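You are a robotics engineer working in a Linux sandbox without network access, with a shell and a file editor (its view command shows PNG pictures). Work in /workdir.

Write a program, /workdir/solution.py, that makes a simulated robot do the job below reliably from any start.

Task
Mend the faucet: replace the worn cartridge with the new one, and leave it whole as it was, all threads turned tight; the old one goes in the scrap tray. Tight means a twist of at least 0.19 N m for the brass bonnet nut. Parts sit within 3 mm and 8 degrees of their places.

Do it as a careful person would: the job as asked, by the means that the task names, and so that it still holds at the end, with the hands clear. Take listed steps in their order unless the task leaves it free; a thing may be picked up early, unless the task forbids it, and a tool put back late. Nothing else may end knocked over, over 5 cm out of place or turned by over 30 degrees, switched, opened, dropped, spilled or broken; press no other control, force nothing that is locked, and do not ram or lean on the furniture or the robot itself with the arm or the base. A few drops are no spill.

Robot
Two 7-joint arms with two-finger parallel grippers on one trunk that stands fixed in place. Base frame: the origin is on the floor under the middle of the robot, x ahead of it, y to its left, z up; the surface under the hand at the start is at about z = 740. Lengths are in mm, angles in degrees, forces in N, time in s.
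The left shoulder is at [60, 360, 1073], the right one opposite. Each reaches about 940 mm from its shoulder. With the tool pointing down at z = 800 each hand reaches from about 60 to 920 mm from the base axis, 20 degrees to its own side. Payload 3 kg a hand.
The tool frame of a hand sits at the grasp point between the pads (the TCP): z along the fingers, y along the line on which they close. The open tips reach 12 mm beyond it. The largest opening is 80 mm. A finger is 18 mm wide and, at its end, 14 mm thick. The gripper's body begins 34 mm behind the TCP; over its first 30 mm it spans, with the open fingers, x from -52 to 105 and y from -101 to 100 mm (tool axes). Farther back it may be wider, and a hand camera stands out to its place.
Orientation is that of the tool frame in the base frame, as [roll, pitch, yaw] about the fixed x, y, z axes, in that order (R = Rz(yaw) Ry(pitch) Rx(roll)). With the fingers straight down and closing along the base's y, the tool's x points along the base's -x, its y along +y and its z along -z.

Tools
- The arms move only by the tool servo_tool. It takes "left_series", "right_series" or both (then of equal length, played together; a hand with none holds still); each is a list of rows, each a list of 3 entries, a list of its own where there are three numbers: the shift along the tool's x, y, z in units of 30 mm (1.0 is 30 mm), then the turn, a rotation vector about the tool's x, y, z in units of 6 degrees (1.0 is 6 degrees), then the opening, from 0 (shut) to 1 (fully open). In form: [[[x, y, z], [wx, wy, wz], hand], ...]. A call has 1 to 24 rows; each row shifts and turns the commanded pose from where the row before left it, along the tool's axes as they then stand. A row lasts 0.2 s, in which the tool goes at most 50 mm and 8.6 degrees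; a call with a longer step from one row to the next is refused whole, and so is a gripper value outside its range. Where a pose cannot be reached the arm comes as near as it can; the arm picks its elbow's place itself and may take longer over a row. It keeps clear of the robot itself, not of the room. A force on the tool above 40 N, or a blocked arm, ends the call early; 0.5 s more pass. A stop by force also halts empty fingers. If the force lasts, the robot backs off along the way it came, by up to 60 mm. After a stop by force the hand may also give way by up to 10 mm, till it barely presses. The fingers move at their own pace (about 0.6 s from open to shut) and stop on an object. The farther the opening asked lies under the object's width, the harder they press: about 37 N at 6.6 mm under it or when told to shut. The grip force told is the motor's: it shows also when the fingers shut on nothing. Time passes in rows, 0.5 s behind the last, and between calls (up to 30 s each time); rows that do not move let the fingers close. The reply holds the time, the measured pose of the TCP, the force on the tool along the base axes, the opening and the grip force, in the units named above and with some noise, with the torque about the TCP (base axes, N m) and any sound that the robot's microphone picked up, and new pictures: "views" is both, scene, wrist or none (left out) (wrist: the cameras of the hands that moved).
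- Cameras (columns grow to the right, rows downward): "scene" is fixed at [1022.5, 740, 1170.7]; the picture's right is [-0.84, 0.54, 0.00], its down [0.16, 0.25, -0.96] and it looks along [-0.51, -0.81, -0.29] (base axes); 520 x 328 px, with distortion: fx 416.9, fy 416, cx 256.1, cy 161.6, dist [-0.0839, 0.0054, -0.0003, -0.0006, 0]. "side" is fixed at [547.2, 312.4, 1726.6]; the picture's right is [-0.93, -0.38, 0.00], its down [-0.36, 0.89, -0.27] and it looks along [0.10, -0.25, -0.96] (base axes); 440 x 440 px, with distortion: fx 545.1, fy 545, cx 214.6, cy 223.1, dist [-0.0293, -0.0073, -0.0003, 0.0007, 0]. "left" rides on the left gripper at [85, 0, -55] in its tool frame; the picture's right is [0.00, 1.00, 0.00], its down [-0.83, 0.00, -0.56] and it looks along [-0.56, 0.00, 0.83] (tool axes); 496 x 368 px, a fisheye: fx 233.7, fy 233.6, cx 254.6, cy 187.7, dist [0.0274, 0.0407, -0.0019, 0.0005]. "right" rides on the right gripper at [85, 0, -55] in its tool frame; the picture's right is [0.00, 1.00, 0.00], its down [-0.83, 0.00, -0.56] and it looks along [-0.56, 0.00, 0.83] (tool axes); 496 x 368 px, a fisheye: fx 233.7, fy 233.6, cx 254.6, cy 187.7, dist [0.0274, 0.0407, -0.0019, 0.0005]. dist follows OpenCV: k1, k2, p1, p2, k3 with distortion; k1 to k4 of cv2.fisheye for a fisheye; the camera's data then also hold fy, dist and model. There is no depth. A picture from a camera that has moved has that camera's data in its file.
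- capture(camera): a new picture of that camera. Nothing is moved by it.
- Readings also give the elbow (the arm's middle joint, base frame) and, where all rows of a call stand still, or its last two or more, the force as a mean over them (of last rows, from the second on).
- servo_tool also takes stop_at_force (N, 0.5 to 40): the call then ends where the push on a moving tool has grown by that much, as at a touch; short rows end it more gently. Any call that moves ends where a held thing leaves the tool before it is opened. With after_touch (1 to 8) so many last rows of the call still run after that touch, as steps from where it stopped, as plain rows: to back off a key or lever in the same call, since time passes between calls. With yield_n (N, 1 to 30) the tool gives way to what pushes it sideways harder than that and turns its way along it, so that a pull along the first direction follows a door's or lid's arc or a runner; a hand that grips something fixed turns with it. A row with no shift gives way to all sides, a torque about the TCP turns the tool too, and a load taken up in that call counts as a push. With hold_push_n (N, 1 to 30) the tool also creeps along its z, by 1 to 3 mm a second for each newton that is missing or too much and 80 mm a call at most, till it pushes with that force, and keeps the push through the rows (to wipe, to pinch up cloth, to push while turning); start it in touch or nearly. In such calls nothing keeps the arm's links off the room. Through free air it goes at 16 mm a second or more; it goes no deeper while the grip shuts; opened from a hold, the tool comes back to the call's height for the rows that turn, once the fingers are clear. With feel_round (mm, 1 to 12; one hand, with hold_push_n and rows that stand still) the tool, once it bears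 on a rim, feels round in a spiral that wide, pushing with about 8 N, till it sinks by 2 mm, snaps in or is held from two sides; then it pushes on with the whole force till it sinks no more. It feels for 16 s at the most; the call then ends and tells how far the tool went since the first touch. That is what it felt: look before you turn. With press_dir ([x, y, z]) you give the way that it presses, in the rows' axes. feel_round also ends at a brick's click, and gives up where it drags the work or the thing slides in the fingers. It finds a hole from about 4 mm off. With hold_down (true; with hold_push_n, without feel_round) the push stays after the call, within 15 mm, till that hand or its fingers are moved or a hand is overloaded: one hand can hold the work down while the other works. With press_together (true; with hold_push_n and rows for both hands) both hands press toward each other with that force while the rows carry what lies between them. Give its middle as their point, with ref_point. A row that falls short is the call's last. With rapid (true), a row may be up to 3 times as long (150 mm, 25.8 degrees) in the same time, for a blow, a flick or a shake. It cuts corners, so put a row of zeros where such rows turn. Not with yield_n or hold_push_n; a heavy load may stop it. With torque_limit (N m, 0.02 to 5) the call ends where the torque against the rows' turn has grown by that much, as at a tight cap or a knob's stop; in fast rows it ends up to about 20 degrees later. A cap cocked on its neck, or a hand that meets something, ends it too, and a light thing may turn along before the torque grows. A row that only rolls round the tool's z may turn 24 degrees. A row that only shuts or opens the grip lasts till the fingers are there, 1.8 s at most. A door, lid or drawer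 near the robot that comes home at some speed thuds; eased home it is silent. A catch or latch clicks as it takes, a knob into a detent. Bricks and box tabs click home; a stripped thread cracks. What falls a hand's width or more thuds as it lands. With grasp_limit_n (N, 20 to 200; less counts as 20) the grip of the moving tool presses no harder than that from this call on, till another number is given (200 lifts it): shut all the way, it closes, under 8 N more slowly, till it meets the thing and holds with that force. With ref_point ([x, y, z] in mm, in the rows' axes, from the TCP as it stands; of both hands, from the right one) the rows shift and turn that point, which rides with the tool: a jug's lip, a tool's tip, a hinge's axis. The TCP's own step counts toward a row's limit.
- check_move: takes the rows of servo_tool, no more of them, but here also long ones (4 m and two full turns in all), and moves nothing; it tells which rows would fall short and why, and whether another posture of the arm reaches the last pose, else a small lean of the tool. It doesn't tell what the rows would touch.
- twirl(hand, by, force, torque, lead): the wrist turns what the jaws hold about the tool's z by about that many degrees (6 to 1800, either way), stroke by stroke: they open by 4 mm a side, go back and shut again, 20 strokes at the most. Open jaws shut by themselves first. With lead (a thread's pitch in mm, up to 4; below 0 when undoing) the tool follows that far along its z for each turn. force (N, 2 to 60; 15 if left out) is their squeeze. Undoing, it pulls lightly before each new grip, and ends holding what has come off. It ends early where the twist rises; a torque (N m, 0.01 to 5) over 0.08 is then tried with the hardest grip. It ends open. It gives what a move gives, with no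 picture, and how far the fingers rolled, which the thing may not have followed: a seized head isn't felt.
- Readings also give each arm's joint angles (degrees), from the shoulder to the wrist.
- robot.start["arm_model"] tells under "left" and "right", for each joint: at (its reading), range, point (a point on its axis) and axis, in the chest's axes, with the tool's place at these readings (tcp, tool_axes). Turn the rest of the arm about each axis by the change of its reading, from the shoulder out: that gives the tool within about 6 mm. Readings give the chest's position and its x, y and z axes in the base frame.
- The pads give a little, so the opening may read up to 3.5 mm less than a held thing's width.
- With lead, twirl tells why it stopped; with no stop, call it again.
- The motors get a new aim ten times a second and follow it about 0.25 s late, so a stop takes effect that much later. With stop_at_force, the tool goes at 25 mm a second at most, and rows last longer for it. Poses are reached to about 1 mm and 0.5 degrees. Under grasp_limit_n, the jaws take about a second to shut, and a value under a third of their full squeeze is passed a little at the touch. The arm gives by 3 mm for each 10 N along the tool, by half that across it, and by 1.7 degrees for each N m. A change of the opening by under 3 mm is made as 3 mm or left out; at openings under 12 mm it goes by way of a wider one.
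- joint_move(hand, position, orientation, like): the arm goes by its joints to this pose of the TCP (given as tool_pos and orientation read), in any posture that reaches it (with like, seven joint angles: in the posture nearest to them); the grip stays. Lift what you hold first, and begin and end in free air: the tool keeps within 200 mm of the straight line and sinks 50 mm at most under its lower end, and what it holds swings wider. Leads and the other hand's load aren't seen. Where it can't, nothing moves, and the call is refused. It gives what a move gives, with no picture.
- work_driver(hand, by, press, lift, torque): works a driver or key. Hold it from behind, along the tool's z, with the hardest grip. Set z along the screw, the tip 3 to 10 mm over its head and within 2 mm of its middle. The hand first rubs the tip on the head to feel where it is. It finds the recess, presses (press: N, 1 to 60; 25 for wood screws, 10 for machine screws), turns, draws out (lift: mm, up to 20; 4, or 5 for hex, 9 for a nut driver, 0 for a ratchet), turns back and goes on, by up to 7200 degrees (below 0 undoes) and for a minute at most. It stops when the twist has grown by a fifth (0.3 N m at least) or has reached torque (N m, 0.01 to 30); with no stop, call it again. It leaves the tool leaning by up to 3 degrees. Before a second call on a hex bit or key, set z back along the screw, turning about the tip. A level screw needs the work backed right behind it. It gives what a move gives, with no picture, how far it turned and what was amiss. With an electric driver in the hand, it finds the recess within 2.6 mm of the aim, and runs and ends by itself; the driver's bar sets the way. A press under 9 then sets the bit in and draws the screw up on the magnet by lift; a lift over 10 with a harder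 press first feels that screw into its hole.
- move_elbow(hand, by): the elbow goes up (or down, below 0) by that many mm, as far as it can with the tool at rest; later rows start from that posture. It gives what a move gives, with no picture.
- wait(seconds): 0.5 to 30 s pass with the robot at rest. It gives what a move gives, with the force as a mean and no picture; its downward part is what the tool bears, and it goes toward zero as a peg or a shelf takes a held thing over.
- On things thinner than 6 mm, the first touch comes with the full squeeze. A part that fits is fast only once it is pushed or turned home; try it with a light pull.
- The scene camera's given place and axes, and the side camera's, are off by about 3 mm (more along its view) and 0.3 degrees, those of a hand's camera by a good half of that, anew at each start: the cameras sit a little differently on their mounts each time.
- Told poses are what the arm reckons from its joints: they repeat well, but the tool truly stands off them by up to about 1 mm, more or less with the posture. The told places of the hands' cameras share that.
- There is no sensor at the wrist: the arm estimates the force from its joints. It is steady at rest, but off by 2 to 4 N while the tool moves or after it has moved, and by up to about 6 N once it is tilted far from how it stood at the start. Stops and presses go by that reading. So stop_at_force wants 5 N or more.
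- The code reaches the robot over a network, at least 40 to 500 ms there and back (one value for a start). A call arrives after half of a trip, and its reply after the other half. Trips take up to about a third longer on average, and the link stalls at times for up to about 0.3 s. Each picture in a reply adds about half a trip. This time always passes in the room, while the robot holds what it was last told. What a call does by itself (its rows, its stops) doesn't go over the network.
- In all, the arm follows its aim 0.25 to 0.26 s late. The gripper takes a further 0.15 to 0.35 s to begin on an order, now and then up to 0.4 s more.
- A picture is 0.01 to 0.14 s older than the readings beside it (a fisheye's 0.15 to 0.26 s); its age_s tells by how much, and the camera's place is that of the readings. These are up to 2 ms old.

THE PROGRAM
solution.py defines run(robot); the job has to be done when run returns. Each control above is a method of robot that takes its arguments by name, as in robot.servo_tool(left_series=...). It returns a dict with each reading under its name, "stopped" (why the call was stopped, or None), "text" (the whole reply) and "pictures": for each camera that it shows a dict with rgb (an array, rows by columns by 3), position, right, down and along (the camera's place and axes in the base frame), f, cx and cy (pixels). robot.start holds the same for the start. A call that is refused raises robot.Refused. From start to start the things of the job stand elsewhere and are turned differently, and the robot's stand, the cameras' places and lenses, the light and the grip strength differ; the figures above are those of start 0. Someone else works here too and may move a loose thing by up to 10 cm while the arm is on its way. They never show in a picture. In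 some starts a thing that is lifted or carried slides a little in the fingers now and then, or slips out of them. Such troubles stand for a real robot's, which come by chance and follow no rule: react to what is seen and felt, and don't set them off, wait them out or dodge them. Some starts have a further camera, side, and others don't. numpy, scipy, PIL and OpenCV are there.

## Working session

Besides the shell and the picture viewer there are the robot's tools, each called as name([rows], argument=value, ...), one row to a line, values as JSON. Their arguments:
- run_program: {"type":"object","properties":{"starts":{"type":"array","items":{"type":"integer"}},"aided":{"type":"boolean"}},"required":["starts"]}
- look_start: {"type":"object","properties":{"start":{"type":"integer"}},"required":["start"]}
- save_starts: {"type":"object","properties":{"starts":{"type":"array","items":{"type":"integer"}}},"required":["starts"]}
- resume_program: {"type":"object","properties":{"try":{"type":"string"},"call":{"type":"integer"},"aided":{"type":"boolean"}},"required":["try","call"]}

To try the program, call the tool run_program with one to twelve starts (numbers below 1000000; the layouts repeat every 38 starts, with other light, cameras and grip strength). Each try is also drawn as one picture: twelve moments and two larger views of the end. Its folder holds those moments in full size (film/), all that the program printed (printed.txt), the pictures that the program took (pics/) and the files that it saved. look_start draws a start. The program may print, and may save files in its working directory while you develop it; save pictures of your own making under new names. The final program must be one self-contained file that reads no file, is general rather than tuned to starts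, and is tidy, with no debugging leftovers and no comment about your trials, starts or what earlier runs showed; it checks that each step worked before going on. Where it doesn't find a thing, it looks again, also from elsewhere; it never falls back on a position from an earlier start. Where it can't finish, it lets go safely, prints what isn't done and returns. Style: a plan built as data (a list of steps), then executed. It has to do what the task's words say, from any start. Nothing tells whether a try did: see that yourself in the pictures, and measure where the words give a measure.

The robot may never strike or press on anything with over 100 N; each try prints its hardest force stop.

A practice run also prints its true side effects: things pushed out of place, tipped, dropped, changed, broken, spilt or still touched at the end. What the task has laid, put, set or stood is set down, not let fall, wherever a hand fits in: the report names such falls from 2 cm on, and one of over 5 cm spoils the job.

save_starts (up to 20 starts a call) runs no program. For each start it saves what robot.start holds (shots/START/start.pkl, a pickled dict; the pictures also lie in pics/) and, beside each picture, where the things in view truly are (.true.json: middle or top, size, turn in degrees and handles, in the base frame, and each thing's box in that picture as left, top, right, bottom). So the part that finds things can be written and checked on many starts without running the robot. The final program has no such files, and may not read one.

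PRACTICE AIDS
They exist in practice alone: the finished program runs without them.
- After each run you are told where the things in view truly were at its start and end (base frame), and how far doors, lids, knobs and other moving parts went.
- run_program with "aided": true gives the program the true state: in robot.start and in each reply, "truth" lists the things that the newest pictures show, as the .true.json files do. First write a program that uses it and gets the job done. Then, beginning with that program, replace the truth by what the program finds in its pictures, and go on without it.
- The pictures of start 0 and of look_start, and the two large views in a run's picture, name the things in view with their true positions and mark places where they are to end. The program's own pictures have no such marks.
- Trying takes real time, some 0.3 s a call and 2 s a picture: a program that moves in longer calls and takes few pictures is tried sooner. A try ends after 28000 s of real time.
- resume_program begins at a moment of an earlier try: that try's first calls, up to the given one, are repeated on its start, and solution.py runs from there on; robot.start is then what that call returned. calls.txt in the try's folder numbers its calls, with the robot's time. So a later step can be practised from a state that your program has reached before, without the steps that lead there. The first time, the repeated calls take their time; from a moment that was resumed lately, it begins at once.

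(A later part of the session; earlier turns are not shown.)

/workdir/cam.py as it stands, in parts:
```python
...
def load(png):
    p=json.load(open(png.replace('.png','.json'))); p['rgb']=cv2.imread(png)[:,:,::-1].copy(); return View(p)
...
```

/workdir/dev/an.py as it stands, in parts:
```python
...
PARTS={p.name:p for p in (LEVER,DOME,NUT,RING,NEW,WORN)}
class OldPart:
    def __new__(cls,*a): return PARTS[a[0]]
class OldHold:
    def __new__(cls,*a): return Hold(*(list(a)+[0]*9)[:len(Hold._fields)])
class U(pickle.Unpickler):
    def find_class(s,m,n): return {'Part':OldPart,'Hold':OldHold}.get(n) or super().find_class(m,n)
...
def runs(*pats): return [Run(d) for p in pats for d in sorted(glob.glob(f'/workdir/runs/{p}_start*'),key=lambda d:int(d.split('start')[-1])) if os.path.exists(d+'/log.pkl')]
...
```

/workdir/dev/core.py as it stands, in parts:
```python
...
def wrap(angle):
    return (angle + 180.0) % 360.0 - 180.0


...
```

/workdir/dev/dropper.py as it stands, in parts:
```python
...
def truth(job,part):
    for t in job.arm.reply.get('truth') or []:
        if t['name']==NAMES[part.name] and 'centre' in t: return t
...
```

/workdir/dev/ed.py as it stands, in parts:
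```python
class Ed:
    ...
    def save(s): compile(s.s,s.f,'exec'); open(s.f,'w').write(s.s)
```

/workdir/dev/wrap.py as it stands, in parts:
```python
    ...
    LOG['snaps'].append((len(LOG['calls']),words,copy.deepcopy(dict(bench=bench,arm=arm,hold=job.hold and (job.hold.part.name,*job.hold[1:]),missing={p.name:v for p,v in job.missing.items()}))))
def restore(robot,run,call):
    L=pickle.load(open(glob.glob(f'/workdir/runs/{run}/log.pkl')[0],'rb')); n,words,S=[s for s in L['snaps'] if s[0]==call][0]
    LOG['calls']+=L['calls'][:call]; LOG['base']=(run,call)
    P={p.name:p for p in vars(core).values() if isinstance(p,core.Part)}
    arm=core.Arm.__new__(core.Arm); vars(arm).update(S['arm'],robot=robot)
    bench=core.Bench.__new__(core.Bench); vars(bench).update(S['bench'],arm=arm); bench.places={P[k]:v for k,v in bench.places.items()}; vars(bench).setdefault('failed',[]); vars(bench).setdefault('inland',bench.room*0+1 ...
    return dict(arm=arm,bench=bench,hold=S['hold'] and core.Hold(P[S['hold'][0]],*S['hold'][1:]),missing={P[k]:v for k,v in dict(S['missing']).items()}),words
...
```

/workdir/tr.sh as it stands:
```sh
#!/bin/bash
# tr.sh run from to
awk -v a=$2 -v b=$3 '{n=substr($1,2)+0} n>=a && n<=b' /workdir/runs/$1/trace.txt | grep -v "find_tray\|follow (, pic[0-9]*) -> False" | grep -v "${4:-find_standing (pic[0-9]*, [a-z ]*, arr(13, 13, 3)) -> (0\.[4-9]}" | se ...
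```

resume_program(try="041_start20", call=146, aided=true)

```text
start 20: the program crashed; ended at 237 s after 0 calls; force stops 0; side effects: none; picture: runs/042_start20/film.png
truly, at the start (base frame, mm): new cartridge middle [750.0, 11.0, 777.0], turned 42.0 degrees; faucet lever middle [780.0, -70.0, 879.0], turned -90.0 degrees; chrome dome middle [780.0, -105.0, 834.0], turned -90.0 degrees; scrap tray top [638.0, 17.0, 744.0], turned -55.0 degrees; blue liner tile middle [650.0, 204.0, 748.0], turned 0.0 degrees; green tile middle [614.0, 267.0, 745.0], turned -90.0 degrees; patterned tile middle [693.0, 267.0, 745.0], turned 90.0 degrees; scrap tray middle [638.0, 17.0, 752.0], turned -55.0 degrees; green tile middle [614.0, 346.0, 745.0], turned -90.0 degrees; blue liner tile middle [785.0, 204.0, 748.0], turned 0.0 degrees; patterned tile middle [693.0, 346.0, 745.0], turned -90.0 degrees; long white tile middle [798.0, 267.0, 745.0], turned 0.0 degrees; long white tile middle [798.0, 346.0, 745.0], turned 0.0 degrees
truly, at the end (base frame, mm): new cartridge middle [750.0, 11.0, 777.0], turned 42.0 degrees; limit ring middle [659.0, 146.0, 744.0], turned 60.0 degrees; faucet lever middle [653.0, -124.0, 760.0], turned -120.0 degrees; brass bonnet nut middle [840.0, -237.0, 761.0], turned 20.0 degrees; chrome dome middle [696.0, -225.0, 764.0], turned -60.0 degrees; worn cartridge middle [641.0, 16.0, 781.0], turned -100.0 degrees; scrap tray top [638.0, 17.0, 744.0], turned -55.0 degrees; scrap tray middle [638.0, 17.0, 752.0], turned -55.0 degrees; blue liner tile middle [650.0, 204.0, 748.0], turned 0.0 degrees; blue liner tile middle [785.0, 204.0, 748.0], turned 0.0 degrees; green tile middle [614.0, 267.0, 745.0], turned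 -90.0 degrees; patterned tile middle [693.0, 267.0, 745.0], turned 90.0 degrees; long white tile middle [798.0, 267.0, 745.0], turned 0.0 degrees; green tile middle [614.0, 346.0, 745.0], turned -90.0 degrees; patterned tile middle [693.0, 346.0, 745.0], turned -90.0 degrees; long white tile middle [798.0, 346.0, 745.0], turned 0.0 degrees
Traceback (most recent call last):
  File "solution.py", line 3, in run
    def run(robot): W.run(robot,resume=('041_start20',146))
                    ~~~~~^^^^^^^^^^^^^^^^^^^^^^^^^^^^^^^^^^
  File "/workdir/dev/wrap.py", line 74, in run
    state,words=restore(proxy,*resume); first=[w for w,*_ in core.PLAN].index(words)
                ~~~~~~~^^^^^^^^^^^^^^^
  File "/workdir/dev/wrap.py", line 53, in restore
    L=pickle.load(open(glob.glob(f'/workdir/runs/{run}/log.pkl')[0],'rb')); n,words,S=[s for s in L['snaps'] if s[0]==call][0]
TypeError: Part.__new__() missing 1 required positional argument: 'skin'
```

```bash
cd /workdir; python3 - <<'E'
from dev.ed import Ed
e=Ed('/workdir/dev/wrap.py')
e.rep("L=pickle.load(open(glob.glob(f'/workdir/runs/{run}/log.pkl')[0],'rb'));","L=U(open(glob.glob(f'/workdir/runs/{run}/log.pkl')[0],'rb')).load();")
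e.rep("def restore(","""class OldPart:
    def __new__(cls,*a): return {p.name:p for p in vars(core).values() if isinstance(p,core.Part)}[a[0]]
class U(pickle.Unpickler):
    def find_class(s,m,n): return OldPart if n=='Part' else super().find_class(m,n)
def restore(""")
e.save()
E
cd /tmp && python3 -c "
import sys; sys.path.insert(0,'/workdir/dev')
import wrap as W
print(W.restore(None,'041_start20',146)[1])"
```

```text
push in the new cartridge
```

resume_program(try="041_start20", call=146, aided=true)

```text
start 20: the program ran to its end; ended at 562 s after 181 calls; force stops 0; side effects: none; picture: runs/043_start20/film.png
truly, at the start (base frame, mm): new cartridge middle [750.0, 11.0, 777.0], turned 42.0 degrees; faucet lever middle [780.0, -70.0, 879.0], turned -90.0 degrees; chrome dome middle [780.0, -105.0, 834.0], turned -90.0 degrees; scrap tray top [638.0, 17.0, 744.0], turned -55.0 degrees; blue liner tile middle [650.0, 204.0, 748.0], turned 0.0 degrees; green tile middle [614.0, 267.0, 745.0], turned -90.0 degrees; patterned tile middle [693.0, 267.0, 745.0], turned 90.0 degrees; scrap tray middle [638.0, 17.0, 752.0], turned -55.0 degrees; green tile middle [614.0, 346.0, 745.0], turned -90.0 degrees; blue liner tile middle [785.0, 204.0, 748.0], turned 0.0 degrees; patterned tile middle [693.0, 346.0, 745.0], turned -90.0 degrees; long white tile middle [798.0, 267.0, 745.0], turned 0.0 degrees; long white tile middle [798.0, 346.0, 745.0], turned 0.0 degrees
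truly, at the end (base frame, mm): new cartridge middle [782.0, -105.0, 839.0], turned -89.0 degrees; limit ring middle [780.0, -104.0, 845.0], turned -140.0 degrees; faucet lever middle [779.0, -69.0, 879.0], turned -89.0 degrees; brass bonnet nut middle [780.0, -105.0, 833.0], turned -92.0 degrees; chrome dome middle [780.0, -105.0, 834.0], turned -90.0 degrees; worn cartridge middle [641.0, 16.0, 781.0], turned -100.0 degrees; scrap tray top [638.0, 17.0, 744.0], turned -55.0 degrees; scrap tray middle [638.0, 17.0, 752.0], turned -55.0 degrees; faucet leaflet middle [1086.0, -11.0, 873.0], turned -85.0 degrees; blue liner tile middle [785.0, 204.0, 748.0], turned 0.0 degrees
[327] The faucet is mended.
```

```bash
cd /workdir; ./tr.sh 043_start20 146 175 | grep -v find_standing | head -30; python3 - <<'E'
from dev.an import *
for name in ('043_start20','040_start21','040_start22','040_start23','040_start24','040_start11','040_start18'):
    r=Run(name); last=None; out=[]
    for n in range(1,len(r.L['calls'])+1):
        t=r.truth(n,'ring')
        if t and (last is None or abs(t['yaw']-last)>2): out.append((n,t['centre'][2],t['yaw'])); last=t['yaw']
    print(name,round(r.L['bench']['faucet'].yaw-180),out,[(n,w) for n,w,_ in r.L['snaps'] if 'tighten' in w or 'ring back' in w])
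E
```

```text
[146] STEP push in the new cartridge
[146] > lower_onto_faucet (, new cartridge)
[146] > take (, new cartridge)
[147]    mv3 t238.7 [640.4, 15.9, 934.6] [179.7, 0.2, -99.9] F[-0.1, -0.1, -0.3] Tz0.02 g22.1   
[147] > read_yaw (, new cartridge)
[148]    mv20 t243.2 [751.5, 9.1, 935.1] [-179.9, 0.1, 27.9] F[-0.5, 0.0, -1.0] Tz0.06 g22.1   
[150]    mv14 t246.7 [751.5, 9.1, 935.2] [179.8, 0.0, -61.8] F[0.4, 0.2, -0.2] Tz0.05 g22.1   
[152]    mv14 t250.2 [751.5, 9.4, 934.6] [179.9, 0.2, -151.8] F[1.3, -0.1, -0.2] Tz0.07 g22.1   
[154]    mv14 t253.8 [751.5, 9.4, 935.4] [-180.0, 0.0, 118.0] F[-0.8, -0.7, 0.4] Tz0.01 g22.1   
[155] peak_yaw (arr(360,)) -> 219.28
[155] best_pose (, new cartridge, 15) -> ([751.69   8.93 804.  ], 187.28, 0.00)
[156]    mv24 t260.5 [750.7, 9.1, 934.6] [179.9, -0.3, -65.8] F[-1.0, -0.8, -0.8] Tz0.06 g22.1   
[157]    mv11 t263.2 [751.2, 9.0, 934.9] [-179.9, -0.2, 7.5] F[-0.3, -1.0, 1.2] Tz-0.02 g22.1   
[159]    mv3 t264.8 [751.7, 8.6, 846.6] [179.9, 0.2, 7.4] F[-1.8, 0.2, 0.5] Tz0.08 g22.1   
[160]    mv2 t265.8 [751.1, 9.1, 839.9] [179.9, 0.2, 7.4] F[-1.0, 0.1, 0.6] Tz0.17 g22.1 {'saf': 7}  
[162]    mv1 t267.3 [751.2, 9.1, 840.1] [180.0, 0.2, 7.4] F[-1.0, 0.1, 0.8] Tz0.16 g22.1   
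[163]    mv9 t269.7 [751.4, 8.2, 804.1] [-179.9, -0.2, 6.9] F[0.6, 0.5, -0.3] Tz0.13 g22.1 {'saf': 7}  
[163] > grip (, new cartridge)
[164]    mv1 t270.9 [751.5, 8.2, 804.2] [-179.9, -0.2, 6.9] F[0.6, 0.6, -0.2] Tz0.12 g12.6   
[165]    mv4 t272.3 [750.9, 8.8, 935.1] [-179.9, -0.1, 6.9] F[-0.4, 1.5, -0.5] Tz0.15 g12.6   
[166]    mv14 t275.7 [779.6, -106.2, 935.6] [-179.8, -0.1, -89.9] F[0.7, 0.0, -1.2] Tz0.07 g12.6   
[167] find_held (pic167, Hold(new cartridge,[ -0.  -0. -64.],p0.0,y0.0), [ 779.6 -106.2  935.6]) -> (0.71, [  0.31   0.43 -64.07], 0.14) 0.8s
[167] Hold(new cartridge,[  0.31   0.43 -64.07],p0.1,y0.0)
[168]    mv1 t277.3 [779.6, -106.2, 935.5] [-179.8, -0.1, -90.4] F[-0.4, -0.6, -1.7] Tz0.06 g12.6   
[169]    mv12 t280.3 [779.9, -106.1, 888.2] [179.9, 0.3, -90.3] F[-2.0, 0.3, -0.3] Tz0.14 g12.6 {'saf': 7}  
[170]    mv1 t281.1 [779.6, -106.4, 887.0] [179.9, 0.3, -90.3] F[-1.2, 0.0, -1.1] Tz0.15 g12.6   
[171]    mv11 t282.5 [779.4, -106.4, 884.4] [179.9, 0.3, -90.3] F[-1.3, 1.3, 0.2] Tz0.12 g12.6 {'saf': 7} STOP row 4 : force 
[172]    mv2 t298.9 [780.4, -111.2, 870.1] [180.0, 0.3, -88.4] F[-2.2, 1.8, 2.4] Tz-0.03 g8.8 {'hold_push_n': 8, 'feel_round': 3, 'press_dir': [0.0024068698306751127, 0.0, 0.9999971034846142]} STOP ro
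[173]    mv5 t300.3 [780.4, -111.2, 870.1] [179.9, 0.3, -88.5] F[-1.2, 1.8, 1.5] Tz0.05 g8.8 {'saf': 7} STOP row 4 : force 
[174]    mv20 t304.5 [781.2, -109.7, 865.5] [179.9, 0.4, -88.4] F[0.1, 3.4, 0.7] Tz0.04 g8.8 {'saf': 26} STOP row 18 : force 
043_start20 -90 [(123, 924.0, 60.0), (188, 926.0, -90.0), (266, 845.0, -119.0), (269, 845.0, -122.0), (271, 845.0, -125.0), (273, 845.0, -128.0), (275, 845.0, -131.0), (277, 845.0, -134.0), (279, 845.0, -137.0), (281, 845.0, -140.0)] [(177, 'put the ring back'), (213, 'tighten the nut')]
040_start21 -135 [(124, 926.0, -165.0), (184, 924.0, -136.0)] [(173, 'put the ring back'), (210, 'tighten the nut')]
040_start22 -135 [(107, 844.0, -135.0), (124, 925.0, 165.0), (186, 926.0, -135.0)] [(174, 'put the ring back'), (211, 'tighten the nut')]
040_start23 -135 [(123, 925.0, -75.0), (183, 925.0, -135.0)] [(172, 'put the ring back'), (208, 'tighten the nut')]
040_start24 -135 [(123, 921.0, 135.0), (187, 925.0, -135.0)] [(175, 'put the ring back'), (212, 'tighten the nut')]
040_start11 -180 [(106, 844.0, -180.0), (119, 845.0, 180.0), (122, 925.0, -150.0), (183, 925.0, 180.0), (189, 845.0, -180.0)] [(172, 'put the ring back'), (208, 'tighten the nut')]
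040_start18 -135 [(124, 845.0, -135.0), (140, 926.0, -165.0), (205, 925.0, -135.0)] [(194, 'put the ring back'), (232, 'tighten the nut')]
```

```bash
cd /workdir; ./tr.sh 043_start20 174 290 | grep -v find_standing | cut -c1-170 | sed -n '1,6p;20,140p'; python3 - <<'E'
from dev.an import *
r=Run('043_start20')
for n in (176,188,200,205,266,281,290): print(n,r.truth(n,'ring'),r.truth(n,'new cartridge'))
E
```

```text
[174]    mv20 t304.5 [781.2, -109.7, 865.5] [179.9, 0.4, -88.4] F[0.1, 3.4, 0.7] Tz0.04 g8.8 {'saf': 26} STOP row 18 : force 
[174] > check_seated (, new cartridge)
[174] > release ()
[175]    mv1 t305.7 [780.3, -111.5, 864.8] [179.9, 0.4, -88.4] F[-2.4, -0.3, 0.5] Tz-0.03 g25.2   
[176]    mv3 t306.9 [780.6, -111.3, 915.7] [179.9, 0.4, -88.4] F[-0.1, 1.1, 0.0] Tz0.08 g25.2   
[177] STEP put the ring back
[189] find_held (pic189, Hold(ring,[ -0.   -0.  -14.5],p0.0,y15.0), [ 780.  -105.6  935.7]) -> (0.66, [ -1.15   0.69 -14.48], -1.34) 0.7s
[189] Hold(ring,[ -1.15   0.69 -14.48],p-1.3,y15.0)
[190]    mv1 t330.7 [779.8, -106.1, 935.1] [-179.9, -1.4, -105.3] F[-0.1, 1.0, -1.4] Tz0.1 g33.3   
[191]    mv17 t334.7 [780.3, -104.5, 869.5] [-179.9, -1.5, -105.3] F[-0.2, -0.6, 0.2] Tz0.11 g33.3 {'saf': 7}  
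[192]    mv1 t335.5 [780.2, -104.3, 868.3] [-179.9, -1.5, -105.3] F[0.1, 0.3, 0.2] Tz0.13 g33.3   
[193]    mv8 t337.7 [780.9, -103.9, 855.2] [-179.8, -1.2, -105.2] F[-1.0, 0.1, -0.5] Tz0.17 g33.3 {'saf': 7} STOP row 8 : force 
[193] > check_seated (, ring)
[193] > release ()
[194]    mv1 t338.9 [780.8, -104.9, 855.1] [-179.8, -1.2, -105.3] F[-0.6, -0.7, -0.7] Tz0.14 g48.3   
[195]    mv3 t340.0 [780.2, -104.4, 905.3] [-179.8, -1.2, -105.3] F[-0.2, 0.7, -1.8] Tz0.06 g48.3   
[196] STEP put the nut back
[196] > lower_onto_faucet (, nut)
[196] > take (, nut)
[197]    mv1 t341.5 [780.8, -105.2, 935.2] [-179.8, -1.2, -105.3] F[-0.8, 1.8, 1.2] Tz0.07 g70.4   
[197] best_pose (, nut, 15) -> ([ 841.12 -240.52  772.  ], 64.87, 0.00)
[198]    mv6 t343.3 [841.5, -240.3, 934.4] [179.8, -0.1, -114.9] F[-1.1, -0.4, 0.6] Tz0.04 g70.4   
[200]    mv3 t345.2 [841.4, -240.3, 848.7] [179.9, -0.1, -114.8] F[-0.3, 0.1, -0.3] Tz0.03 g70.4   
[201]    mv10 t347.8 [841.0, -240.7, 807.4] [179.9, -0.1, -115.3] F[-1.2, -0.3, 0.4] Tz0.21 g70.4 {'saf': 7}  
[203]    mv1 t349.3 [840.6, -237.3, 807.8] [179.9, -0.1, -115.4] F[-1.0, 0.0, -0.1] Tz0.06 g70.4   
[204]    mv9 t351.7 [840.2, -236.5, 771.7] [179.9, -0.1, -115.3] F[0.6, 0.4, -0.1] Tz0.03 g70.4 {'saf': 7}  
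[204] > grip (, nut)
[205]    mv1 t353.4 [840.3, -236.7, 771.8] [179.9, -0.1, -114.9] F[-1.4, 0.2, 0.7] Tz-0.07 g49.0   
[206]    mv5 t354.9 [840.3, -236.8, 933.8] [179.8, -0.1, -114.9] F[-0.9, 0.4, -1.5] Tz0.11 g49.0   [(19.0, 923.0)]
[207]    mv16 t358.7 [779.5, -106.1, 935.6] [179.7, 0.1, 135.2] F[0.8, 0.6, -1.8] Tz0.09 g49.0   [(-90.0, 924.0)]
[208] find_held (pic208, Hold(nut,[ -0.  -0. -32.],p0.0,y1215.0), [ 779.5 -106.1  935.6]) -> (0.74, [ -0.42   0.16 -31.87], -0.09) 0.6s
[208] Hold(nut,[ -0.42   0.16 -31.87],p-0.1,y1215.0)
[209]    mv1 t360.2 [780.4, -106.0, 934.8] [179.7, 0.1, 134.7] F[0.0, 0.5, -0.8] Tz0.07 g49.0   [(-91.0, 924.0)]
[210]    mv15 t363.8 [779.9, -106.3, 876.6] [-179.8, 0.0, 134.7] F[-0.4, 0.9, -1.3] Tz0.12 g49.0 {'saf': 7}  [(-91.0, 865.0)]
[211]    mv1 t364.6 [780.0, -106.2, 875.0] [-179.8, 0.0, 134.7] F[-1.3, 1.1, -1.6] Tz0.04 g49.0   [(-91.0, 864.0)]
[212]    mv15 t367.7 [780.5, -106.5, 848.8] [180.0, 0.1, 134.7] F[-0.4, 1.2, -0.7] Tz0.03 g49.3 {'saf': 7} STOP row 13 : force [(-91.0, 837.0)]
[212] > release ()
[213]    mv1 t368.7 [779.1, -106.2, 848.8] [180.0, 0.1, 134.7] F[-1.1, -0.4, 0.3] Tz0.03 g63.2   
[213] STEP tighten the nut
[214]    mv3 t369.9 [779.4, -106.4, 934.8] [180.0, 0.1, 134.7] F[-0.1, 1.3, -0.5] Tz0.0 g63.2   
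[215]    mv14 t373.2 [779.7, -106.0, 935.2] [179.8, 0.0, -115.4] F[-1.1, 0.9, -0.5] Tz0.08 g70.0   
[216]    move_elbow [342.0, -282.9, 1220.0] [11.9, 49.0, 11.9, 65.2, -9.5, 66.8, -40.9]
[217]    mv8 t376.4 [779.9, -106.8, 934.4] [-179.8, 0.1, 9.7] F[-0.6, 0.2, 0.5] Tz0.0 g70.0   
[218]    mv3 t377.6 [779.5, -105.9, 855.3] [-179.9, 0.1, 9.5] F[0.6, 0.1, 0.8] Tz0.0 g70.0   
[219]    mv1 t378.4 [780.0, -106.4, 849.4] [-179.9, 0.1, 9.5] F[-1.2, 0.8, 1.0] Tz0.18 g70.0   
[219] > grip (, nut)
[220]    mv1 t380.8 [780.0, -106.0, 848.6] [-179.9, 0.1, 9.5] F[-0.9, 1.2, 0.0] Tz0.12 g49.0   
[221]    mv1 t382.4 [780.0, -106.0, 848.6] [-179.9, 0.1, 9.5] F[-1.3, 0.7, 2.0] Tz0.11 g49.0   [(-91.0, 837.0)]
[222]    mv24 t388.5 [780.5, -105.7, 848.1] [-179.9, 0.1, -120.9] F[3.9, 4.8, 2.9] Tz0.07 g49.0 {'tl': 0.2}  [(139.0, 837.0)]
[223]    mv22 t393.5 [780.4, -106.2, 847.5] [-179.9, 0.1, 154.4] F[0.3, 2.6, 1.7] Tz0.1 g49.0 {'tl': 0.2} STOP row 16 : torque [(54.0, 836.0)]
[224]    mv2 t394.5 [780.4, -106.2, 847.5] [-179.9, 0.1, 153.1] F[0.8, -0.5, 0.7] Tz0.12 g49.0   [(53.0, 836.0)]
[225]    mv2 t395.4 [780.4, -106.2, 847.5] [-179.9, 0.1, 151.7] F[3.4, 1.8, 0.4] Tz0.15 g49.0   [(52.0, 836.0)]
[226]    mv2 t396.4 [780.4, -106.2, 847.5] [-179.9, 0.1, 150.1] F[4.2, 1.2, 0.6] Tz0.06 g49.0   [(50.0, 836.0)]
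[227]    mv6 t398.6 [780.3, -106.3, 847.4] [-179.9, 0.1, 119.6] F[-0.7, 1.1, 0.8] Tz-0.01 g49.0 {'tl': 0.2}  [(20.0, 836.0)]
[227] > release ()
[228]    mv1 t399.6 [780.3, -106.3, 847.3] [-179.9, 0.1, 119.6] F[-0.5, 1.4, 0.5] Tz0.03 g63.9   
[229]    mv12 t402.7 [779.9, -107.2, 850.2] [-179.8, 0.0, 9.6] F[0.8, -0.5, 0.3] Tz0.03 g63.9   
[230]    mv1 t403.4 [780.0, -105.5, 848.0] [179.7, -0.1, 9.4] F[-1.1, 1.6, -1.0] Tz0.11 g63.9   
[230] > grip (, nut)
[231]    mv1 t405.1 [780.0, -106.1, 847.8] [179.7, -0.2, 9.4] F[0.6, -0.7, -0.7] Tz0.11 g49.0   
[232]    mv1 t405.9 [780.0, -106.1, 847.8] [179.7, -0.1, 9.4] F[-1.9, 0.1, 2.5] Tz0.08 g49.0   [(19.0, 836.0)]
[233]    mv24 t412.1 [780.0, -106.0, 847.3] [179.8, 0.0, -120.5] F[-3.5, -2.1, 2.8] Tz0.05 g49.0 {'tl': 0.2}  [(-110.0, 836.0)]
[234]    mv22 t417.5 [780.3, -106.0, 847.0] [179.8, 0.0, 119.4] F[-0.2, -0.1, 3.2] Tz0.0 g49.0 {'tl': 0.2}  [(130.0, 835.0)]
[234] > release ()
[235]    mv1 t418.6 [779.6, -106.1, 845.3] [179.8, 0.0, 119.4] F[-0.8, 1.2, 0.8] Tz0.06 g63.2   
[236]    mv12 t421.6 [780.2, -106.1, 849.3] [179.9, 0.0, 9.8] F[-2.5, 1.5, -1.1] Tz0.05 g63.2   
[237]    mv1 t422.4 [780.3, -106.2, 847.4] [179.9, 0.0, 9.4] F[-0.3, 2.4, 0.6] Tz-0.07 g63.2   
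[237] > grip (, nut)
[238]    mv1 t424.1 [780.0, -106.2, 847.4] [179.9, 0.0, 9.4] F[-0.4, 0.8, 0.7] Tz-0.08 g47.6   
[239]    mv1 t424.9 [780.0, -106.2, 847.4] [179.9, 0.0, 9.4] F[-2.3, 0.2, 5.1] Tz-0.07 g47.6   [(129.0, 835.0)]
[240]    mv24 t426.7 [780.0, -106.1, 847.4] [179.9, 0.0, -10.1] F[-1.2, 1.6, 1.7] Tz0.12 g47.6 {'tl': 0.2} STOP row 5 : torque [(110.0, 835.0)]
[241]    mv2 t427.7 [780.0, -106.1, 847.3] [179.9, 0.0, -11.4] F[-2.5, 0.8, 3.5] Tz0.19 g47.6   [(109.0, 835.0)]
[242]    mv2 t428.6 [780.0, -106.1, 847.3] [-180.0, 0.0, -13.0] F[-1.2, 0.5, 2.5] Tz0.18 g47.6   [(107.0, 835.0)]
[243]    mv2 t429.6 [780.0, -106.1, 847.3] [-180.0, 0.0, -14.3] F[-2.7, -0.3, 3.9] Tz0.12 g47.6   [(106.0, 835.0)]
[244]    mv24 t435.8 [780.5, -106.0, 846.9] [180.0, 0.0, -144.7] F[3.3, 2.7, -0.2] Tz0.09 g47.6 {'tl': 0.2}  [(-25.0, 835.0)]
[245]    mv18 t440.4 [780.4, -106.4, 846.2] [180.0, 0.0, 119.5] F[1.6, -2.0, 2.2] Tz0.0 g47.6 {'tl': 0.2}  [(-120.0, 834.0)]
[245] > release ()
[246]    mv1 t441.6 [779.9, -105.9, 844.6] [180.0, 0.0, 119.5] F[-1.1, 1.6, -0.3] Tz0.0 g63.6   
[247]    mv12 t444.5 [779.2, -105.7, 846.9] [179.9, 0.0, 10.0] F[-0.9, 1.4, 0.6] Tz0.03 g63.6   
[248]    mv1 t445.3 [780.1, -106.1, 846.3] [179.9, 0.0, 9.5] F[-0.7, 1.7, 0.3] Tz-0.04 g63.6   
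[248] > grip (, nut)
[249]    mv1 t447.1 [780.1, -106.1, 846.3] [179.9, 0.0, 9.2] F[-1.2, 1.7, -0.6] Tz-0.03 g49.3   
[250]    mv1 t447.9 [780.1, -106.1, 846.3] [179.9, 0.0, 9.2] F[-3.1, 1.2, 3.7] Tz-0.02 g49.3   [(-120.0, 834.0)]
[251]    mv24 t453.5 [780.1, -106.0, 846.0] [179.9, -0.1, -55.8] F[-1.3, 0.5, 0.3] Tz0.12 g49.3 {'tl': 0.2} STOP row 13 : torque [(175.0, 834.0)]
[252]    mv2 t454.5 [780.1, -106.0, 846.0] [179.9, -0.1, -57.1] F[-2.6, -1.0, 2.3] Tz0.18 g49.3   [(173.0, 834.0)]
[253]    mv2 t455.4 [780.1, -106.0, 846.0] [179.9, -0.1, -58.5] F[-2.1, -0.7, 2.2] Tz0.17 g49.3   [(172.0, 834.0)]
[254]    mv2 t456.4 [780.2, -106.0, 846.0] [179.9, -0.1, -60.2] F[-1.4, 0.9, 3.3] Tz0.04 g49.3   [(170.0, 834.0)]
[255]    mv24 t463.8 [780.2, -106.2, 845.6] [179.9, -0.1, 169.7] F[-1.6, 0.2, 3.9] Tz-0.07 g49.3 {'tl': 0.2}  [(40.0, 833.0)]
[256]    mv10 t466.7 [780.2, -106.2, 845.5] [179.9, -0.1, 138.8] F[-1.0, 1.3, 1.7] Tz0.06 g49.3 {'tl': 0.2} STOP row 8 : torque [(9.0, 833.0)]
[257]    mv2 t467.6 [780.2, -106.2, 845.5] [179.9, -0.1, 137.3] F[-1.0, 1.3, 1.8] Tz0.07 g49.3   [(8.0, 833.0)]
[258]    mv2 t468.6 [780.2, -106.2, 845.5] [179.9, -0.1, 135.8] F[-0.3, 0.7, 3.4] Tz0.08 g49.3   [(6.0, 833.0)]
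[259]    mv2 t469.6 [780.2, -106.2, 845.5] [179.9, -0.1, 134.5] F[0.9, 0.5, 3.9] Tz0.07 g49.3   [(5.0, 833.0)]
[260]    mv3 t470.8 [780.2, -106.2, 845.4] [179.9, -0.1, 119.7] F[-2.0, 0.6, 3.0] Tz0.15 g49.3 {'tl': 0.2}  [(-10.0, 833.0)]
[260] > release ()
[261]    mv1 t472.0 [779.9, -106.0, 844.6] [179.9, -0.1, 119.7] F[-1.0, 1.2, 0.0] Tz0.11 g63.2   
[262]    mv12 t474.9 [780.1, -105.8, 846.7] [179.9, 0.0, 10.0] F[-1.2, -0.1, 0.0] Tz-0.01 g63.2   
[263]    mv1 t475.7 [780.1, -106.3, 845.3] [179.9, 0.0, 9.1] F[-0.4, 0.3, 1.5] Tz0.04 g63.2   
[263] > grip (, nut)
[264]    mv1 t477.4 [780.1, -106.2, 845.2] [179.9, 0.0, 9.1] F[-0.3, 0.3, 1.2] Tz0.04 g49.3   
[265]    mv1 t478.2 [780.1, -106.2, 845.2] [179.9, 0.0, 9.1] F[-0.7, 0.0, 3.2] Tz0.03 g49.3   [(-10.0, 833.0)]
[266]    mv24 t482.1 [780.1, -106.1, 845.0] [179.9, 0.0, -51.4] F[-1.4, 0.9, 0.2] Tz-0.1 g49.3 {'tl': 0.2} STOP row 12 : torque [(-70.0, 833.0)]
[267]    mv2 t483.1 [780.1, -106.1, 845.0] [179.9, 0.0, -52.1] F[-1.0, 0.8, 1.5] Tz0.21 g49.3   [(-71.0, 833.0)]
[268]    mv2 t484.1 [780.2, -106.1, 845.0] [179.9, 0.0, -53.7] F[-0.5, -0.3, 1.0] Tz0.23 g49.3   [(-73.0, 833.0)]
[269]    mv2 t485.1 [780.2, -106.1, 844.9] [179.9, 0.0, -55.1] F[-0.1, -0.9, 1.7] Tz0.23 g49.3   [(-74.0, 833.0)]
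[270]    mv2 t486.1 [780.2, -106.1, 844.9] [179.9, 0.0, -56.4] F[-0.6, -0.1, 2.0] Tz0.3 g49.3   [(-75.0, 833.0)]
[271]    mv2 t487.0 [780.2, -106.1, 844.9] [179.9, 0.0, -57.9] F[-0.5, 0.2, 1.5] Tz0.4 g49.3   [(-77.0, 833.0)]
[272]    mv2 t488.0 [780.2, -106.1, 844.9] [179.9, 0.0, -59.4] F[0.2, 0.3, 3.1] Tz0.41 g49.3   [(-78.0, 833.0)]
[273]    mv2 t489.0 [780.2, -106.1, 844.9] [179.9, 0.0, -60.9] F[0.3, 0.1, 2.0] Tz0.36 g49.3   [(-80.0, 833.0)]
[274]    mv2 t490.0 [780.2, -106.1, 844.9] [179.9, 0.0, -62.4] F[0.7, -0.5, 1.9] Tz0.4 g49.3   [(-81.0, 833.0)]
[275]    mv2 t490.9 [780.2, -106.1, 844.9] [179.9, 0.0, -63.8] F[0.2, -1.4, 3.1] Tz0.35 g49.3   [(-83.0, 833.0)]
[276]    mv2 t491.9 [780.2, -106.1, 844.9] [179.9, 0.0, -65.5] F[-0.9, -0.8, 2.1] Tz0.4 g49.3   [(-84.0, 833.0)]
[277]    mv2 t492.9 [780.2, -106.1, 844.9] [179.9, 0.0, -66.7] F[-0.1, -1.4, 2.3] Tz0.38 g49.3   [(-85.0, 833.0)]
[278]    mv2 t493.9 [780.2, -106.1, 844.9] [179.9, 0.0, -68.3] F[-0.3, 0.5, 2.3] Tz0.41 g49.3   [(-87.0, 833.0)]
[279]    mv2 t494.9 [780.2, -106.1, 844.9] [179.9, 0.0, -69.7] F[-2.5, 0.8, 1.7] Tz0.4 g49.3   [(-88.0, 833.0)]
[280]    mv2 t495.9 [780.2, -106.1, 844.9] [179.9, 0.0, -71.3] F[-0.4, 1.3, 3.1] Tz0.44 g49.3   [(-90.0, 833.0)]
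[281]    mv2 t496.8 [780.2, -106.1, 844.9] [179.9, 0.0, -72.9] F[-0.8, 0.5, 3.0] Tz0.43 g49.3   [(-92.0, 833.0)]
[282]    mv2 t497.8 [780.2, -106.1, 844.9] [179.9, 0.0, -73.3] F[-1.1, 1.1, 3.3] Tz1.08 g49.3   [(-92.0, 833.0)]
[282] > release ()
[283]    mv1 t499.0 [780.0, -106.0, 843.8] [179.9, 0.0, -74.8] F[-0.8, 0.8, -0.2] Tz0.0 g63.2   
[283] > check_seated (, nut)
[284]    mv3 t500.2 [780.0, -105.9, 893.7] [179.9, 0.0, -74.8] F[0.3, -0.8, 0.8] Tz0.03 g63.2   
[285] STEP push the dome back on
[285] > lower_onto_faucet (, dome)
[285] > take (, dome)
[286]    mv2 t501.3 [779.9, -105.8, 935.1] [179.9, 0.0, -75.3] F[-1.5, 0.4, -1.1] Tz0.0 g77.2   
[286] best_pose (, dome, 15) -> ([ 695.54 -226.53  778.  ], 74.87, 0.00)
[287]    mv6 t503.1 [695.3, -226.9, 934.7] [-179.9, 0.0, -105.2] F[-0.6, 1.7, -0.3] Tz0.14 g77.2   
176 {'name': 'limit ring', 'centre': [659.0, 146.0, 744.0], 'size': [33.0, 33.0, 9.0], 'yaw': 60.0, 'tilt': 0, 'foot_top_z': [740.0, 749.0]} {'name': 'new cartridge', 'centre': [782.0, -107.0, 840.0], 'size': [35.0, 38.0, 74.0], 'yaw': -88.0, 'tilt': 4, 'foot_top_z': [802.0, 878.0]}
188 {'name': 'limit ring', 'centre': [779.0, -106.0, 926.0], 'size': [33.0, 33.0, 9.0], 'yaw': -90.0, 'tilt': 0, 'foot_top_z': [921.0, 930.0]} {'name': 'new cartridge', 'centre': [782.0, -107.0, 840.0], 'size': [35.0, 38.0, 74.0], 'yaw': -88.0, 'tilt': 4, 'foot_top_z': [802.0, 878.0]}
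200 {'name': 'limit ring', 'centre': [780.0, -105.0, 845.0], 'size': [33.0, 33.0, 9.0], 'yaw': -90.0, 'tilt': 1, 'foot_top_z': [840.0, 850.0]} {'name': 'new cartridge', 'centre': [782.0, -105.0, 840.0], 'size': [35.0, 38.0, 74.0], 'yaw': -88.0, 'tilt': 1, 'foot_top_z': [802.0, 877.0]}
205 {'name': 'limit ring', 'centre': [780.0, -105.0, 845.0], 'size': [33.0, 33.0, 9.0], 'yaw': -90.0, 'tilt': 1, 'foot_top_z': [840.0, 850.0]} {'name': 'new cartridge', 'centre': [782.0, -105.0, 840.0], 'size': [35.0, 38.0, 74.0], 'yaw': -88.0, 'tilt': 1, 'foot_top_z': [802.0, 877.0]}
266 {'name': 'limit ring', 'centre': [780.0, -104.0, 845.0], 'size': [33.0, 33.0, 9.0], 'yaw': -119.0, 'tilt': 0, 'foot_top_z': [841.0, 850.0]} {'name': 'new cartridge', 'centre': [782.0, -105.0, 840.0], 'size': [35.0, 38.0, 74.0], 'yaw': -88.0, 'tilt': 0, 'foot_top_z': [802.0, 877.0]}
281 {'name': 'limit ring', 'centre': [780.0, -104.0, 845.0], 'size': [33.0, 33.0, 9.0], 'yaw': -140.0, 'tilt': 0, 'foot_top_z': [840.0, 850.0]} {'name': 'new cartridge', 'centre': [782.0, -105.0, 840.0], 'size': [35.0, 38.0, 74.0], 'yaw': -88.0, 'tilt': 0, 'foot_top_z': [802.0, 877.0]}
290 {'name': 'limit ring', 'centre': [780.0, -104.0, 845.0], 'size': [33.0, 33.0, 9.0], 'yaw': -140.0, 'tilt': 0, 'foot_top_z': [841.0, 850.0]} {'name': 'new cartridge', 'centre': [782.0, -105.0, 840.0], 'size': [35.0, 38.0, 74.0], 'yaw': -88.0, 'tilt': 0, 'foot_top_z': [802.0, 877.0]}
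```

```bash
cd /workdir; python3 - <<'E'
from dev.an import *
for r in runs('029','031','040','043'):
    if 'bench' not in r.L: continue
    F=r.L['bench']['faucet']; sn={w:n for n,w,_ in r.L['snaps']}
    if 'put the nut back' not in sn: continue
    def last(name,a,b):
        ts=[(n,r.truth(n,name)) for n in range(a,b)]; ts=[(n,t) for n,t in ts if t]
        return ts and ts[-1]
    n,t=last('new cartridge',1,sn['put the nut back']); g=last('ring',1,len(r.L['calls']))
    fr=[i for i,c in enumerate(r.L['calls']) if 'feel_round' in c[1]]
    steps=[[w for n,w,_ in r.L['snaps'] if n<=i][-1] for i in fr]
    print(r.name,(np.array(t['centre'])-F.foot).round(1),t['tilt'],round(wrap(t['yaw']+180-F.yaw)),t['foot_top_z'],'ring',g[0]>sn.get('push the dome back on',999)-8,round(wrap(g[1]['yaw']+180-F.yaw)),g[1]['foot_top_z'],steps)
E
```

```text
029_start10 [  2.2  -0.6 839. ] 0 0 [802.0, 876.0] ring True 0 [840.0, 849.0] []
029_start13 [  1.6  -0.8 839. ] 0 0 [802.0, 876.0] ring True 0 [840.0, 849.0] []
029_start17 [  2.4   0.3 839. ] 0 0 [802.0, 876.0] ring True 18 [840.0, 849.0] []
029_start19 [  2.7  -0.6 839. ] 0 0 [802.0, 876.0] ring True 0 [840.0, 849.0] []
031_start3 [  1.8  -1.8 839. ] 0 0 [802.0, 876.0] ring True -1 [840.0, 849.0] []
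031_start4 [  2.3   0.4 839. ] 1 0 [802.0, 877.0] ring True 0 [840.0, 849.0] []
031_start5 [  2.3  -1.5 839. ] 0 0 [802.0, 876.0] ring True 0 [840.0, 849.0] []
031_start7 [ -0.9  -1.9 839. ] 0 0 [802.0, 876.0] ring True 0 [840.0, 849.0] []
031_start8 [  2.2  -2.  839. ] 0 0 [802.0, 876.0] ring True -64 [840.0, 849.0] []
031_start9 [  1.1  -2.1 839. ] 0 0 [802.0, 876.0] ring True 0 [840.0, 849.0] []
031_start12 [  0.5  -1.5 839. ] 0 0 [802.0, 876.0] ring True 1 [840.0, 849.0] []
031_start14 [  1.6  -1.6 839. ] 1 0 [802.0, 876.0] ring True 1 [840.0, 849.0] []
031_start15 [  1.3  -1.1 839. ] 0 0 [802.0, 876.0] ring True 0 [840.0, 849.0] []
031_start16 [  1.   -2.1 839. ] 1 0 [802.0, 877.0] ring True 0 [840.0, 850.0] []
040_start6 [  0.6  -1.8 839. ] 0 0 [802.0, 876.0] ring True 0 [840.0, 849.0] []
040_start11 [ -0.3  -2.1 839. ] 0 0 [802.0, 876.0] ring True 0 [840.0, 849.0] []
040_start18 [  1.9  -1.7 839. ] 1 0 [802.0, 876.0] ring True 0 [840.0, 849.0] ['put the nut back']
040_start21 [  1.5  -1.  839. ] 0 0 [802.0, 876.0] ring True 0 [840.0, 849.0] []
040_start22 [  1.9  -1.2 839. ] 0 0 [802.0, 876.0] ring True 0 [840.0, 849.0] []
040_start23 [  1.5  -1.5 839. ] 0 0 [802.0, 876.0] ring True 0 [840.0, 849.0] []
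040_start24 [  0.9  -1.1 839. ] 0 -1 [802.0, 876.0] ring True 0 [840.0, 849.0] []
040_start25 [  1.6  -1.5 839. ] 0 0 [802.0, 876.0] ring True 0 [840.0, 849.0] []
040_start26 [  0.9  -1.3 843. ] 0 0 [806.0, 880.0] ring True 5 [840.0, 849.0] []
040_start27 [  1.5  -1.1 839. ] 1 0 [802.0, 876.0] ring True 0 [840.0, 849.0] []
040_start28 [  1.6  -2.3 839. ] 0 0 [802.0, 876.0] ring True 1 [840.0, 849.0] []
043_start20 [  2.2   1.2 840. ] 1 2 [802.0, 877.0] ring True -50 [840.0, 849.0] ['push in the new cartridge']
```

```bash
cd /workdir; python3 - <<'E'
from dev.an import *
for name in ('040_start26','031_start8','029_start17','040_start21'):
    r=Run(name); sn={w:n for n,w,_ in r.L['snaps']}; print(name,list(sn.items())[6:])
    for part in ('new cartridge','ring'):
        last=None; out=[]
        for n in range(sn['push in the new cartridge'],len(r.L['calls'])+1):
            t=r.truth(n,part)
            if t and (t['foot_top_z'],t['yaw'],t['tilt'])!=last and t['centre'][2]>830 and t['centre'][2]<860: last=(t['foot_top_z'],t['yaw'],t['tilt']); out.append((n,*last))
        print('  ',part,out)
E
grep -n "'stop_at_force': 26" runs/040_start26/trace.txt runs/031_start8/trace.txt runs/040_start21/trace.txt| cut -c1-220
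```

```text
040_start26 [('put the ring back', 172), ('put the nut back', 191), ('tighten the nut', 208), ('push the dome back on', 307), ('push the lever back on', 327), ('take the hand away', 348)]
   new cartridge [(168, [807.0, 881.0], -135.0, 0), (188, [805.0, 880.0], -135.0, 1), (189, [806.0, 880.0], -135.0, 0), (244, [805.0, 879.0], -135.0, 0), (248, [805.0, 879.0], -136.0, 0), (254, [804.0, 878.0], -136.0, 0), (255, [804.0, 878.0], -137.0, 0), (265, [803.0, 877.0], -137.0, 0), (270, [803.0, 877.0], -138.0, 0), (344, [802.0, 876.0], -138.0, 1), (345, [802.0, 876.0], -138.0, 0)]
   ring [(188, [844.0, 854.0], -135.0, 2), (189, [844.0, 853.0], -135.0, 0), (236, [844.0, 853.0], -140.0, 0), (238, [844.0, 853.0], -141.0, 0), (239, [844.0, 853.0], -142.0, 0), (240, [844.0, 853.0], -143.0, 0), (242, [844.0, 853.0], -144.0, 0), (243, [844.0, 853.0], -145.0, 0), (244, [843.0, 852.0], -159.0, 0), (246, [843.0, 852.0], -160.0, 0), (247, [843.0, 852.0], -162.0, 0), (248, [843.0, 852.0], 148.0, 0), (254, [842.0, 851.0], 94.0, 0), (255, [842.0, 851.0], 71.0, 0), (257, [842.0, 851.0], 70.0, 0), (258, [842.0, 851.0], 69.0, 0), (259, [842.0, 851.0], 41.0, 0), (265, [841.0, 850.0], -12.0, 0), (266, [841.0, 850.0], -15.0, 0), (270, [841.0, 850.0], -23.0, 0), (272, [841.0, 850.0], -25.0, 0), (273, [841.0, 850.0], -27.0, 0), (274, [841.0, 850.0], -49.0, 0), (276, [841.0, 850.0], -50.0, 0), (278, [841.0, 850.0], -51.0, 0), (279, [841.0, 850.0], -52.0, 0), (280, [841.0, 850.0], -53.0, 0), (281, [841.0, 850.0], -55.0, 0), (282, [841.0, 850.0], -82.0, 0), (288, [841.0, 850.0], -100.0, 0), (289, [841.0, 850.0], -101.0, 0), (290, [841.0, 850.0], -102.0, 0), (291, [841.0, 850.0], -103.0, 0), (292, [841.0, 850.0], -118.0, 0), (295, [841.0, 850.0], -119.0, 0), (296, [841.0, 850.0], -120.0, 0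), (297, [841.0, 850.0], -122.0, 0), (298, [841.0, 850.0], -123.0, 0), (299, [841.0, 850.0], -124.0, 0), (300, [841.0, 850.0], -125.0, 0), (301, [841.0, 850.0], -127.0, 0), (302, [841.0, 850.0], -128.0, 0), (303, [840.0, 849.0], -130.0, 0)]
031_start8 [('push in the new cartridge', 140), ('put the ring back', 181), ('put the nut back', 200), ('tighten the nut', 217), ('push the dome back on', 274), ('push the lever back on', 294), ('take the hand away', 314)]
   new cartridge [(162, [805.0, 879.0], -135.0, 1), (163, [802.0, 876.0], -135.0, 0)]
   ring [(195, [853.0, 864.0], 161.0, 1), (196, [853.0, 863.0], 161.0, 1), (197, [840.0, 849.0], 161.0, 0)]
029_start17 [('push in the new cartridge', 136), ('put the ring back', 162), ('put the nut back', 181), ('tighten the nut', 198), ('push the dome back on', 297), ('push the lever back on', 317), ('take the hand away', 337)]
   new cartridge [(158, [807.0, 881.0], -90.0, 1), (159, [802.0, 876.0], -90.0, 0)]
   ring [(177, [854.0, 864.0], -72.0, 1), (178, [840.0, 849.0], -72.0, 0)]
040_start21 [('put the ring back', 173), ('put the nut back', 192), ('tighten the nut', 210), ('push the dome back on', 278), ('push the lever back on', 298), ('take the hand away', 318)]
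   new cartridge [(169, [802.0, 877.0], -135.0, 1), (170, [802.0, 876.0], -135.0, 0), (171, [802.0, 876.0], -135.0, 1), (189, [802.0, 876.0], -135.0, 0)]
   ring [(187, [853.0, 862.0], -135.0, 1), (188, [852.0, 862.0], -135.0, 1), (189, [840.0, 849.0], -135.0, 0)]
runs/040_start26/trace.txt:298:[169]    mv20 t297.3 [619.6, 10.1, 871.1] [-179.9, 0.2, -135.1] F[0.2, -0.6, 0.0] Tz0.26 g9.0 {'stop_at_force': 26} STOP stopped in row 12 (left hand): force 
runs/040_start26/trace.txt:521:[324]    mv18 t560.8 [618.8, 10.6, 848.3] [179.9, -0.3, 89.7] F[-5.0, 1.2, 0.5] Tz0.06 g55.0 {'stop_at_force': 26} STOP stopped in row 11 (left hand): force ['heard: snap', 'stops so far: 1
runs/031_start8/trace.txt:303:[163]    mv20 t308.4 [690.4, -129.2, 866.1] [-180.0, 0.3, -134.9] F[-0.1, -1.8, 2.4] Tz-0.07 g9.0 {'stop_at_force': 26} STOP stopped in row 15 (right hand): force 
runs/031_start8/trace.txt:506:[291]    mv18 t571.3 [688.7, -129.8, 848.0] [-180.0, -0.2, 135.0] F[-0.2, 0.8, 0.5] Tz-0.08 g55.0 {'stop_at_force': 26} STOP stopped in row 14 (right hand): force ['heard: snap']
runs/040_start21/trace.txt:302:[170]    mv20 t284.1 [690.2, -130.5, 865.7] [179.8, 0.9, 135.3] F[-0.4, -0.3, -0.2] Tz0.0 g9.0 {'stop_at_force': 26} STOP stopped in row 13 (right hand): force 
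runs/040_start21/trace.txt:491:[295]    mv18 t506.1 [689.8, -130.4, 848.2] [179.9, -0.5, -120.0] F[-3.3, 1.0, 1.9] Tz0.21 g55.8 {'stop_at_force': 26} STOP stopped in row 11 (right hand): force ['heard: snap']
```

```bash
cd /workdir; python3 - <<'E'
from dev.an import *
for r in runs('028','029','031','040','043'):
    if 'side' not in r.L: continue
    side=r.L['side']; out=[]
    for i,c in enumerate(r.L['calls']):
        if c[1].get('stop_at_force',0)>7:
            w=[w for n,w,_ in r.L['snaps'] if n<=i][-1]; part=NEW if 'cartridge' in w else DOME if 'dome' in w else LEVER
            z0=r.L['calls'][i-1][2][side+'_tool_pos'][2]; z=c[2][side+'_tool_pos'][2]; ts=[r.truth(n,part.name) for n in range(i+1,i+5)]; ts=[t for t in ts if t]
            row=(c[2]['stopped'] or 'none none none none').split()[3]
            out.append(f"{part.name[:4]} {z0-part.grip-part.seat:5.1f}>{z-part.grip-part.seat:5.1f} r{row:3} {str(c[2].get('heard') or '')[:8]:8} {ts and ts[-1]['foot_top_z'][0]}")
    print(f'{r.name:12}',' | '.join(out))
E
```

```text
029_start2   
029_start10  new    3.6> -0.4 r17           802.0 | dome   0.7> -0.6 r12  snap     810.0 | leve   0.8>  0.8 r8            855.0
029_start13  new   -0.7> -0.8 r13           802.0 | dome   1.6> -0.2 r12  snap     810.0 | leve   0.0>  0.0 r7            855.0
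029_start17  new    4.7> -0.5 r20           802.0 | dome   1.8>  0.5 r13  snap     810.0 | leve  -0.8> -0.8 r8            855.0
029_start19  new    5.2>  0.0 r18           802.0 | dome   1.5> -0.1 r13  snap     810.0 | leve   0.6>  0.6 r7            855.0
029_start31  
031_start3   new    4.2> -0.8 r18           802.0 | dome   1.5>  0.3 r14  snap     810.0 | leve   0.3>  0.3 r7            855.0
031_start4   new    0.8>  0.7 r14           802.0 | dome   0.7> -0.8 r12  snap     810.0 | leve   1.4>  1.2 r7            855.0
031_start5   new    5.1> -0.3 r18           802.0 | dome   1.1> -0.2 r13  snap     810.0 | leve   0.3>  0.2 r8            855.0
031_start6   new    1.5> -0.3 r14           802.0
031_start7   new    4.8>  0.4 r15           802.0 | dome   1.5>  0.1 r9   snap     810.0 | leve   0.0>  0.0 r6            855.0
031_start8   new    3.1>  0.1 r15           802.0 | dome   1.6>  0.0 r14  snap     810.0 | leve   0.1>  0.1 r7            855.0
031_start9   new    5.2>  0.0 r17           802.0 | dome   1.0> -0.5 r13  snap     810.0 | leve   0.2>  0.2 r8            854.0
031_start11  
031_start12  new    0.2>  0.0 r12           802.0 | dome   1.5>  0.0 r10  snap     810.0 | leve   0.7>  0.7 r8            855.0
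031_start14  new    4.6>  0.1 r16           802.0 | dome   1.4> -0.1 r13  snap     810.0 | leve   0.4>  0.2 r8            855.0
031_start15  new    1.5> -0.1 r16           802.0 | dome   1.1> -0.5 r11  snap     810.0 | leve   0.0>  0.0 r8            855.0
031_start16  new    4.3>  0.1 r16           802.0 | dome   1.1> -0.4 r10  snap     810.0 | leve   0.6>  0.5 r7            854.0
040_start6   new    4.1>  0.7 r16           802.0 | dome   1.4>  0.0 r13  snap     810.0 | leve   0.6>  0.6 r7            854.0
040_start11  new    5.4>  0.1 r17           802.0 | dome   1.1> -0.2 r12  snap     810.0 | leve   0.2>  0.2 r7            855.0
040_start18  new    4.9> -0.1 r18           802.0 | dome   1.5>  0.2 r14  snap     810.0 | leve   0.4>  0.3 r8            855.0
040_start20  
040_start21  new    0.0> -0.3 r13           802.0 | dome   1.3>  0.2 r11  snap     810.0 | leve   0.6>  0.5 r8            855.0
040_start22  new    0.1> -0.1 r13           802.0 | dome   1.3> -0.2 r13  snap     810.0 | leve   0.0>  0.0 r7            855.0
040_start23  new    4.8> -0.1 r17           802.0 | dome   0.7> -0.7 r14  snap     810.0 | leve   0.2>  0.2 r7            855.0
040_start24  new    0.1>  0.1 r12           802.0 | dome   1.0> -0.4 r14  snap     810.0 | leve   0.9>  0.8 r7            855.0
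040_start25  new    4.6> -0.5 r17           802.0
040_start26  new    5.1>  5.1 r12           807.0 | dome   1.5>  0.3 r11  snap     810.0 | leve   0.5>  0.4 r7            854.0
040_start27  new    1.8> -0.1 r15           802.0 | dome   1.5>  0.2 r12  snap     810.0 | leve   0.4>  0.4 r7            855.0
040_start28  new    2.8>  0.0 r19           802.0 | dome   0.5> -0.9 r14  snap     810.0 | leve   0.2>  0.2 r8            855.0
043_start20  new    4.1> -0.5 r18           802.0 | dome   0.3> -0.9 r13  snap     810.0 | leve   0.5>  0.3 r8            855.0
```

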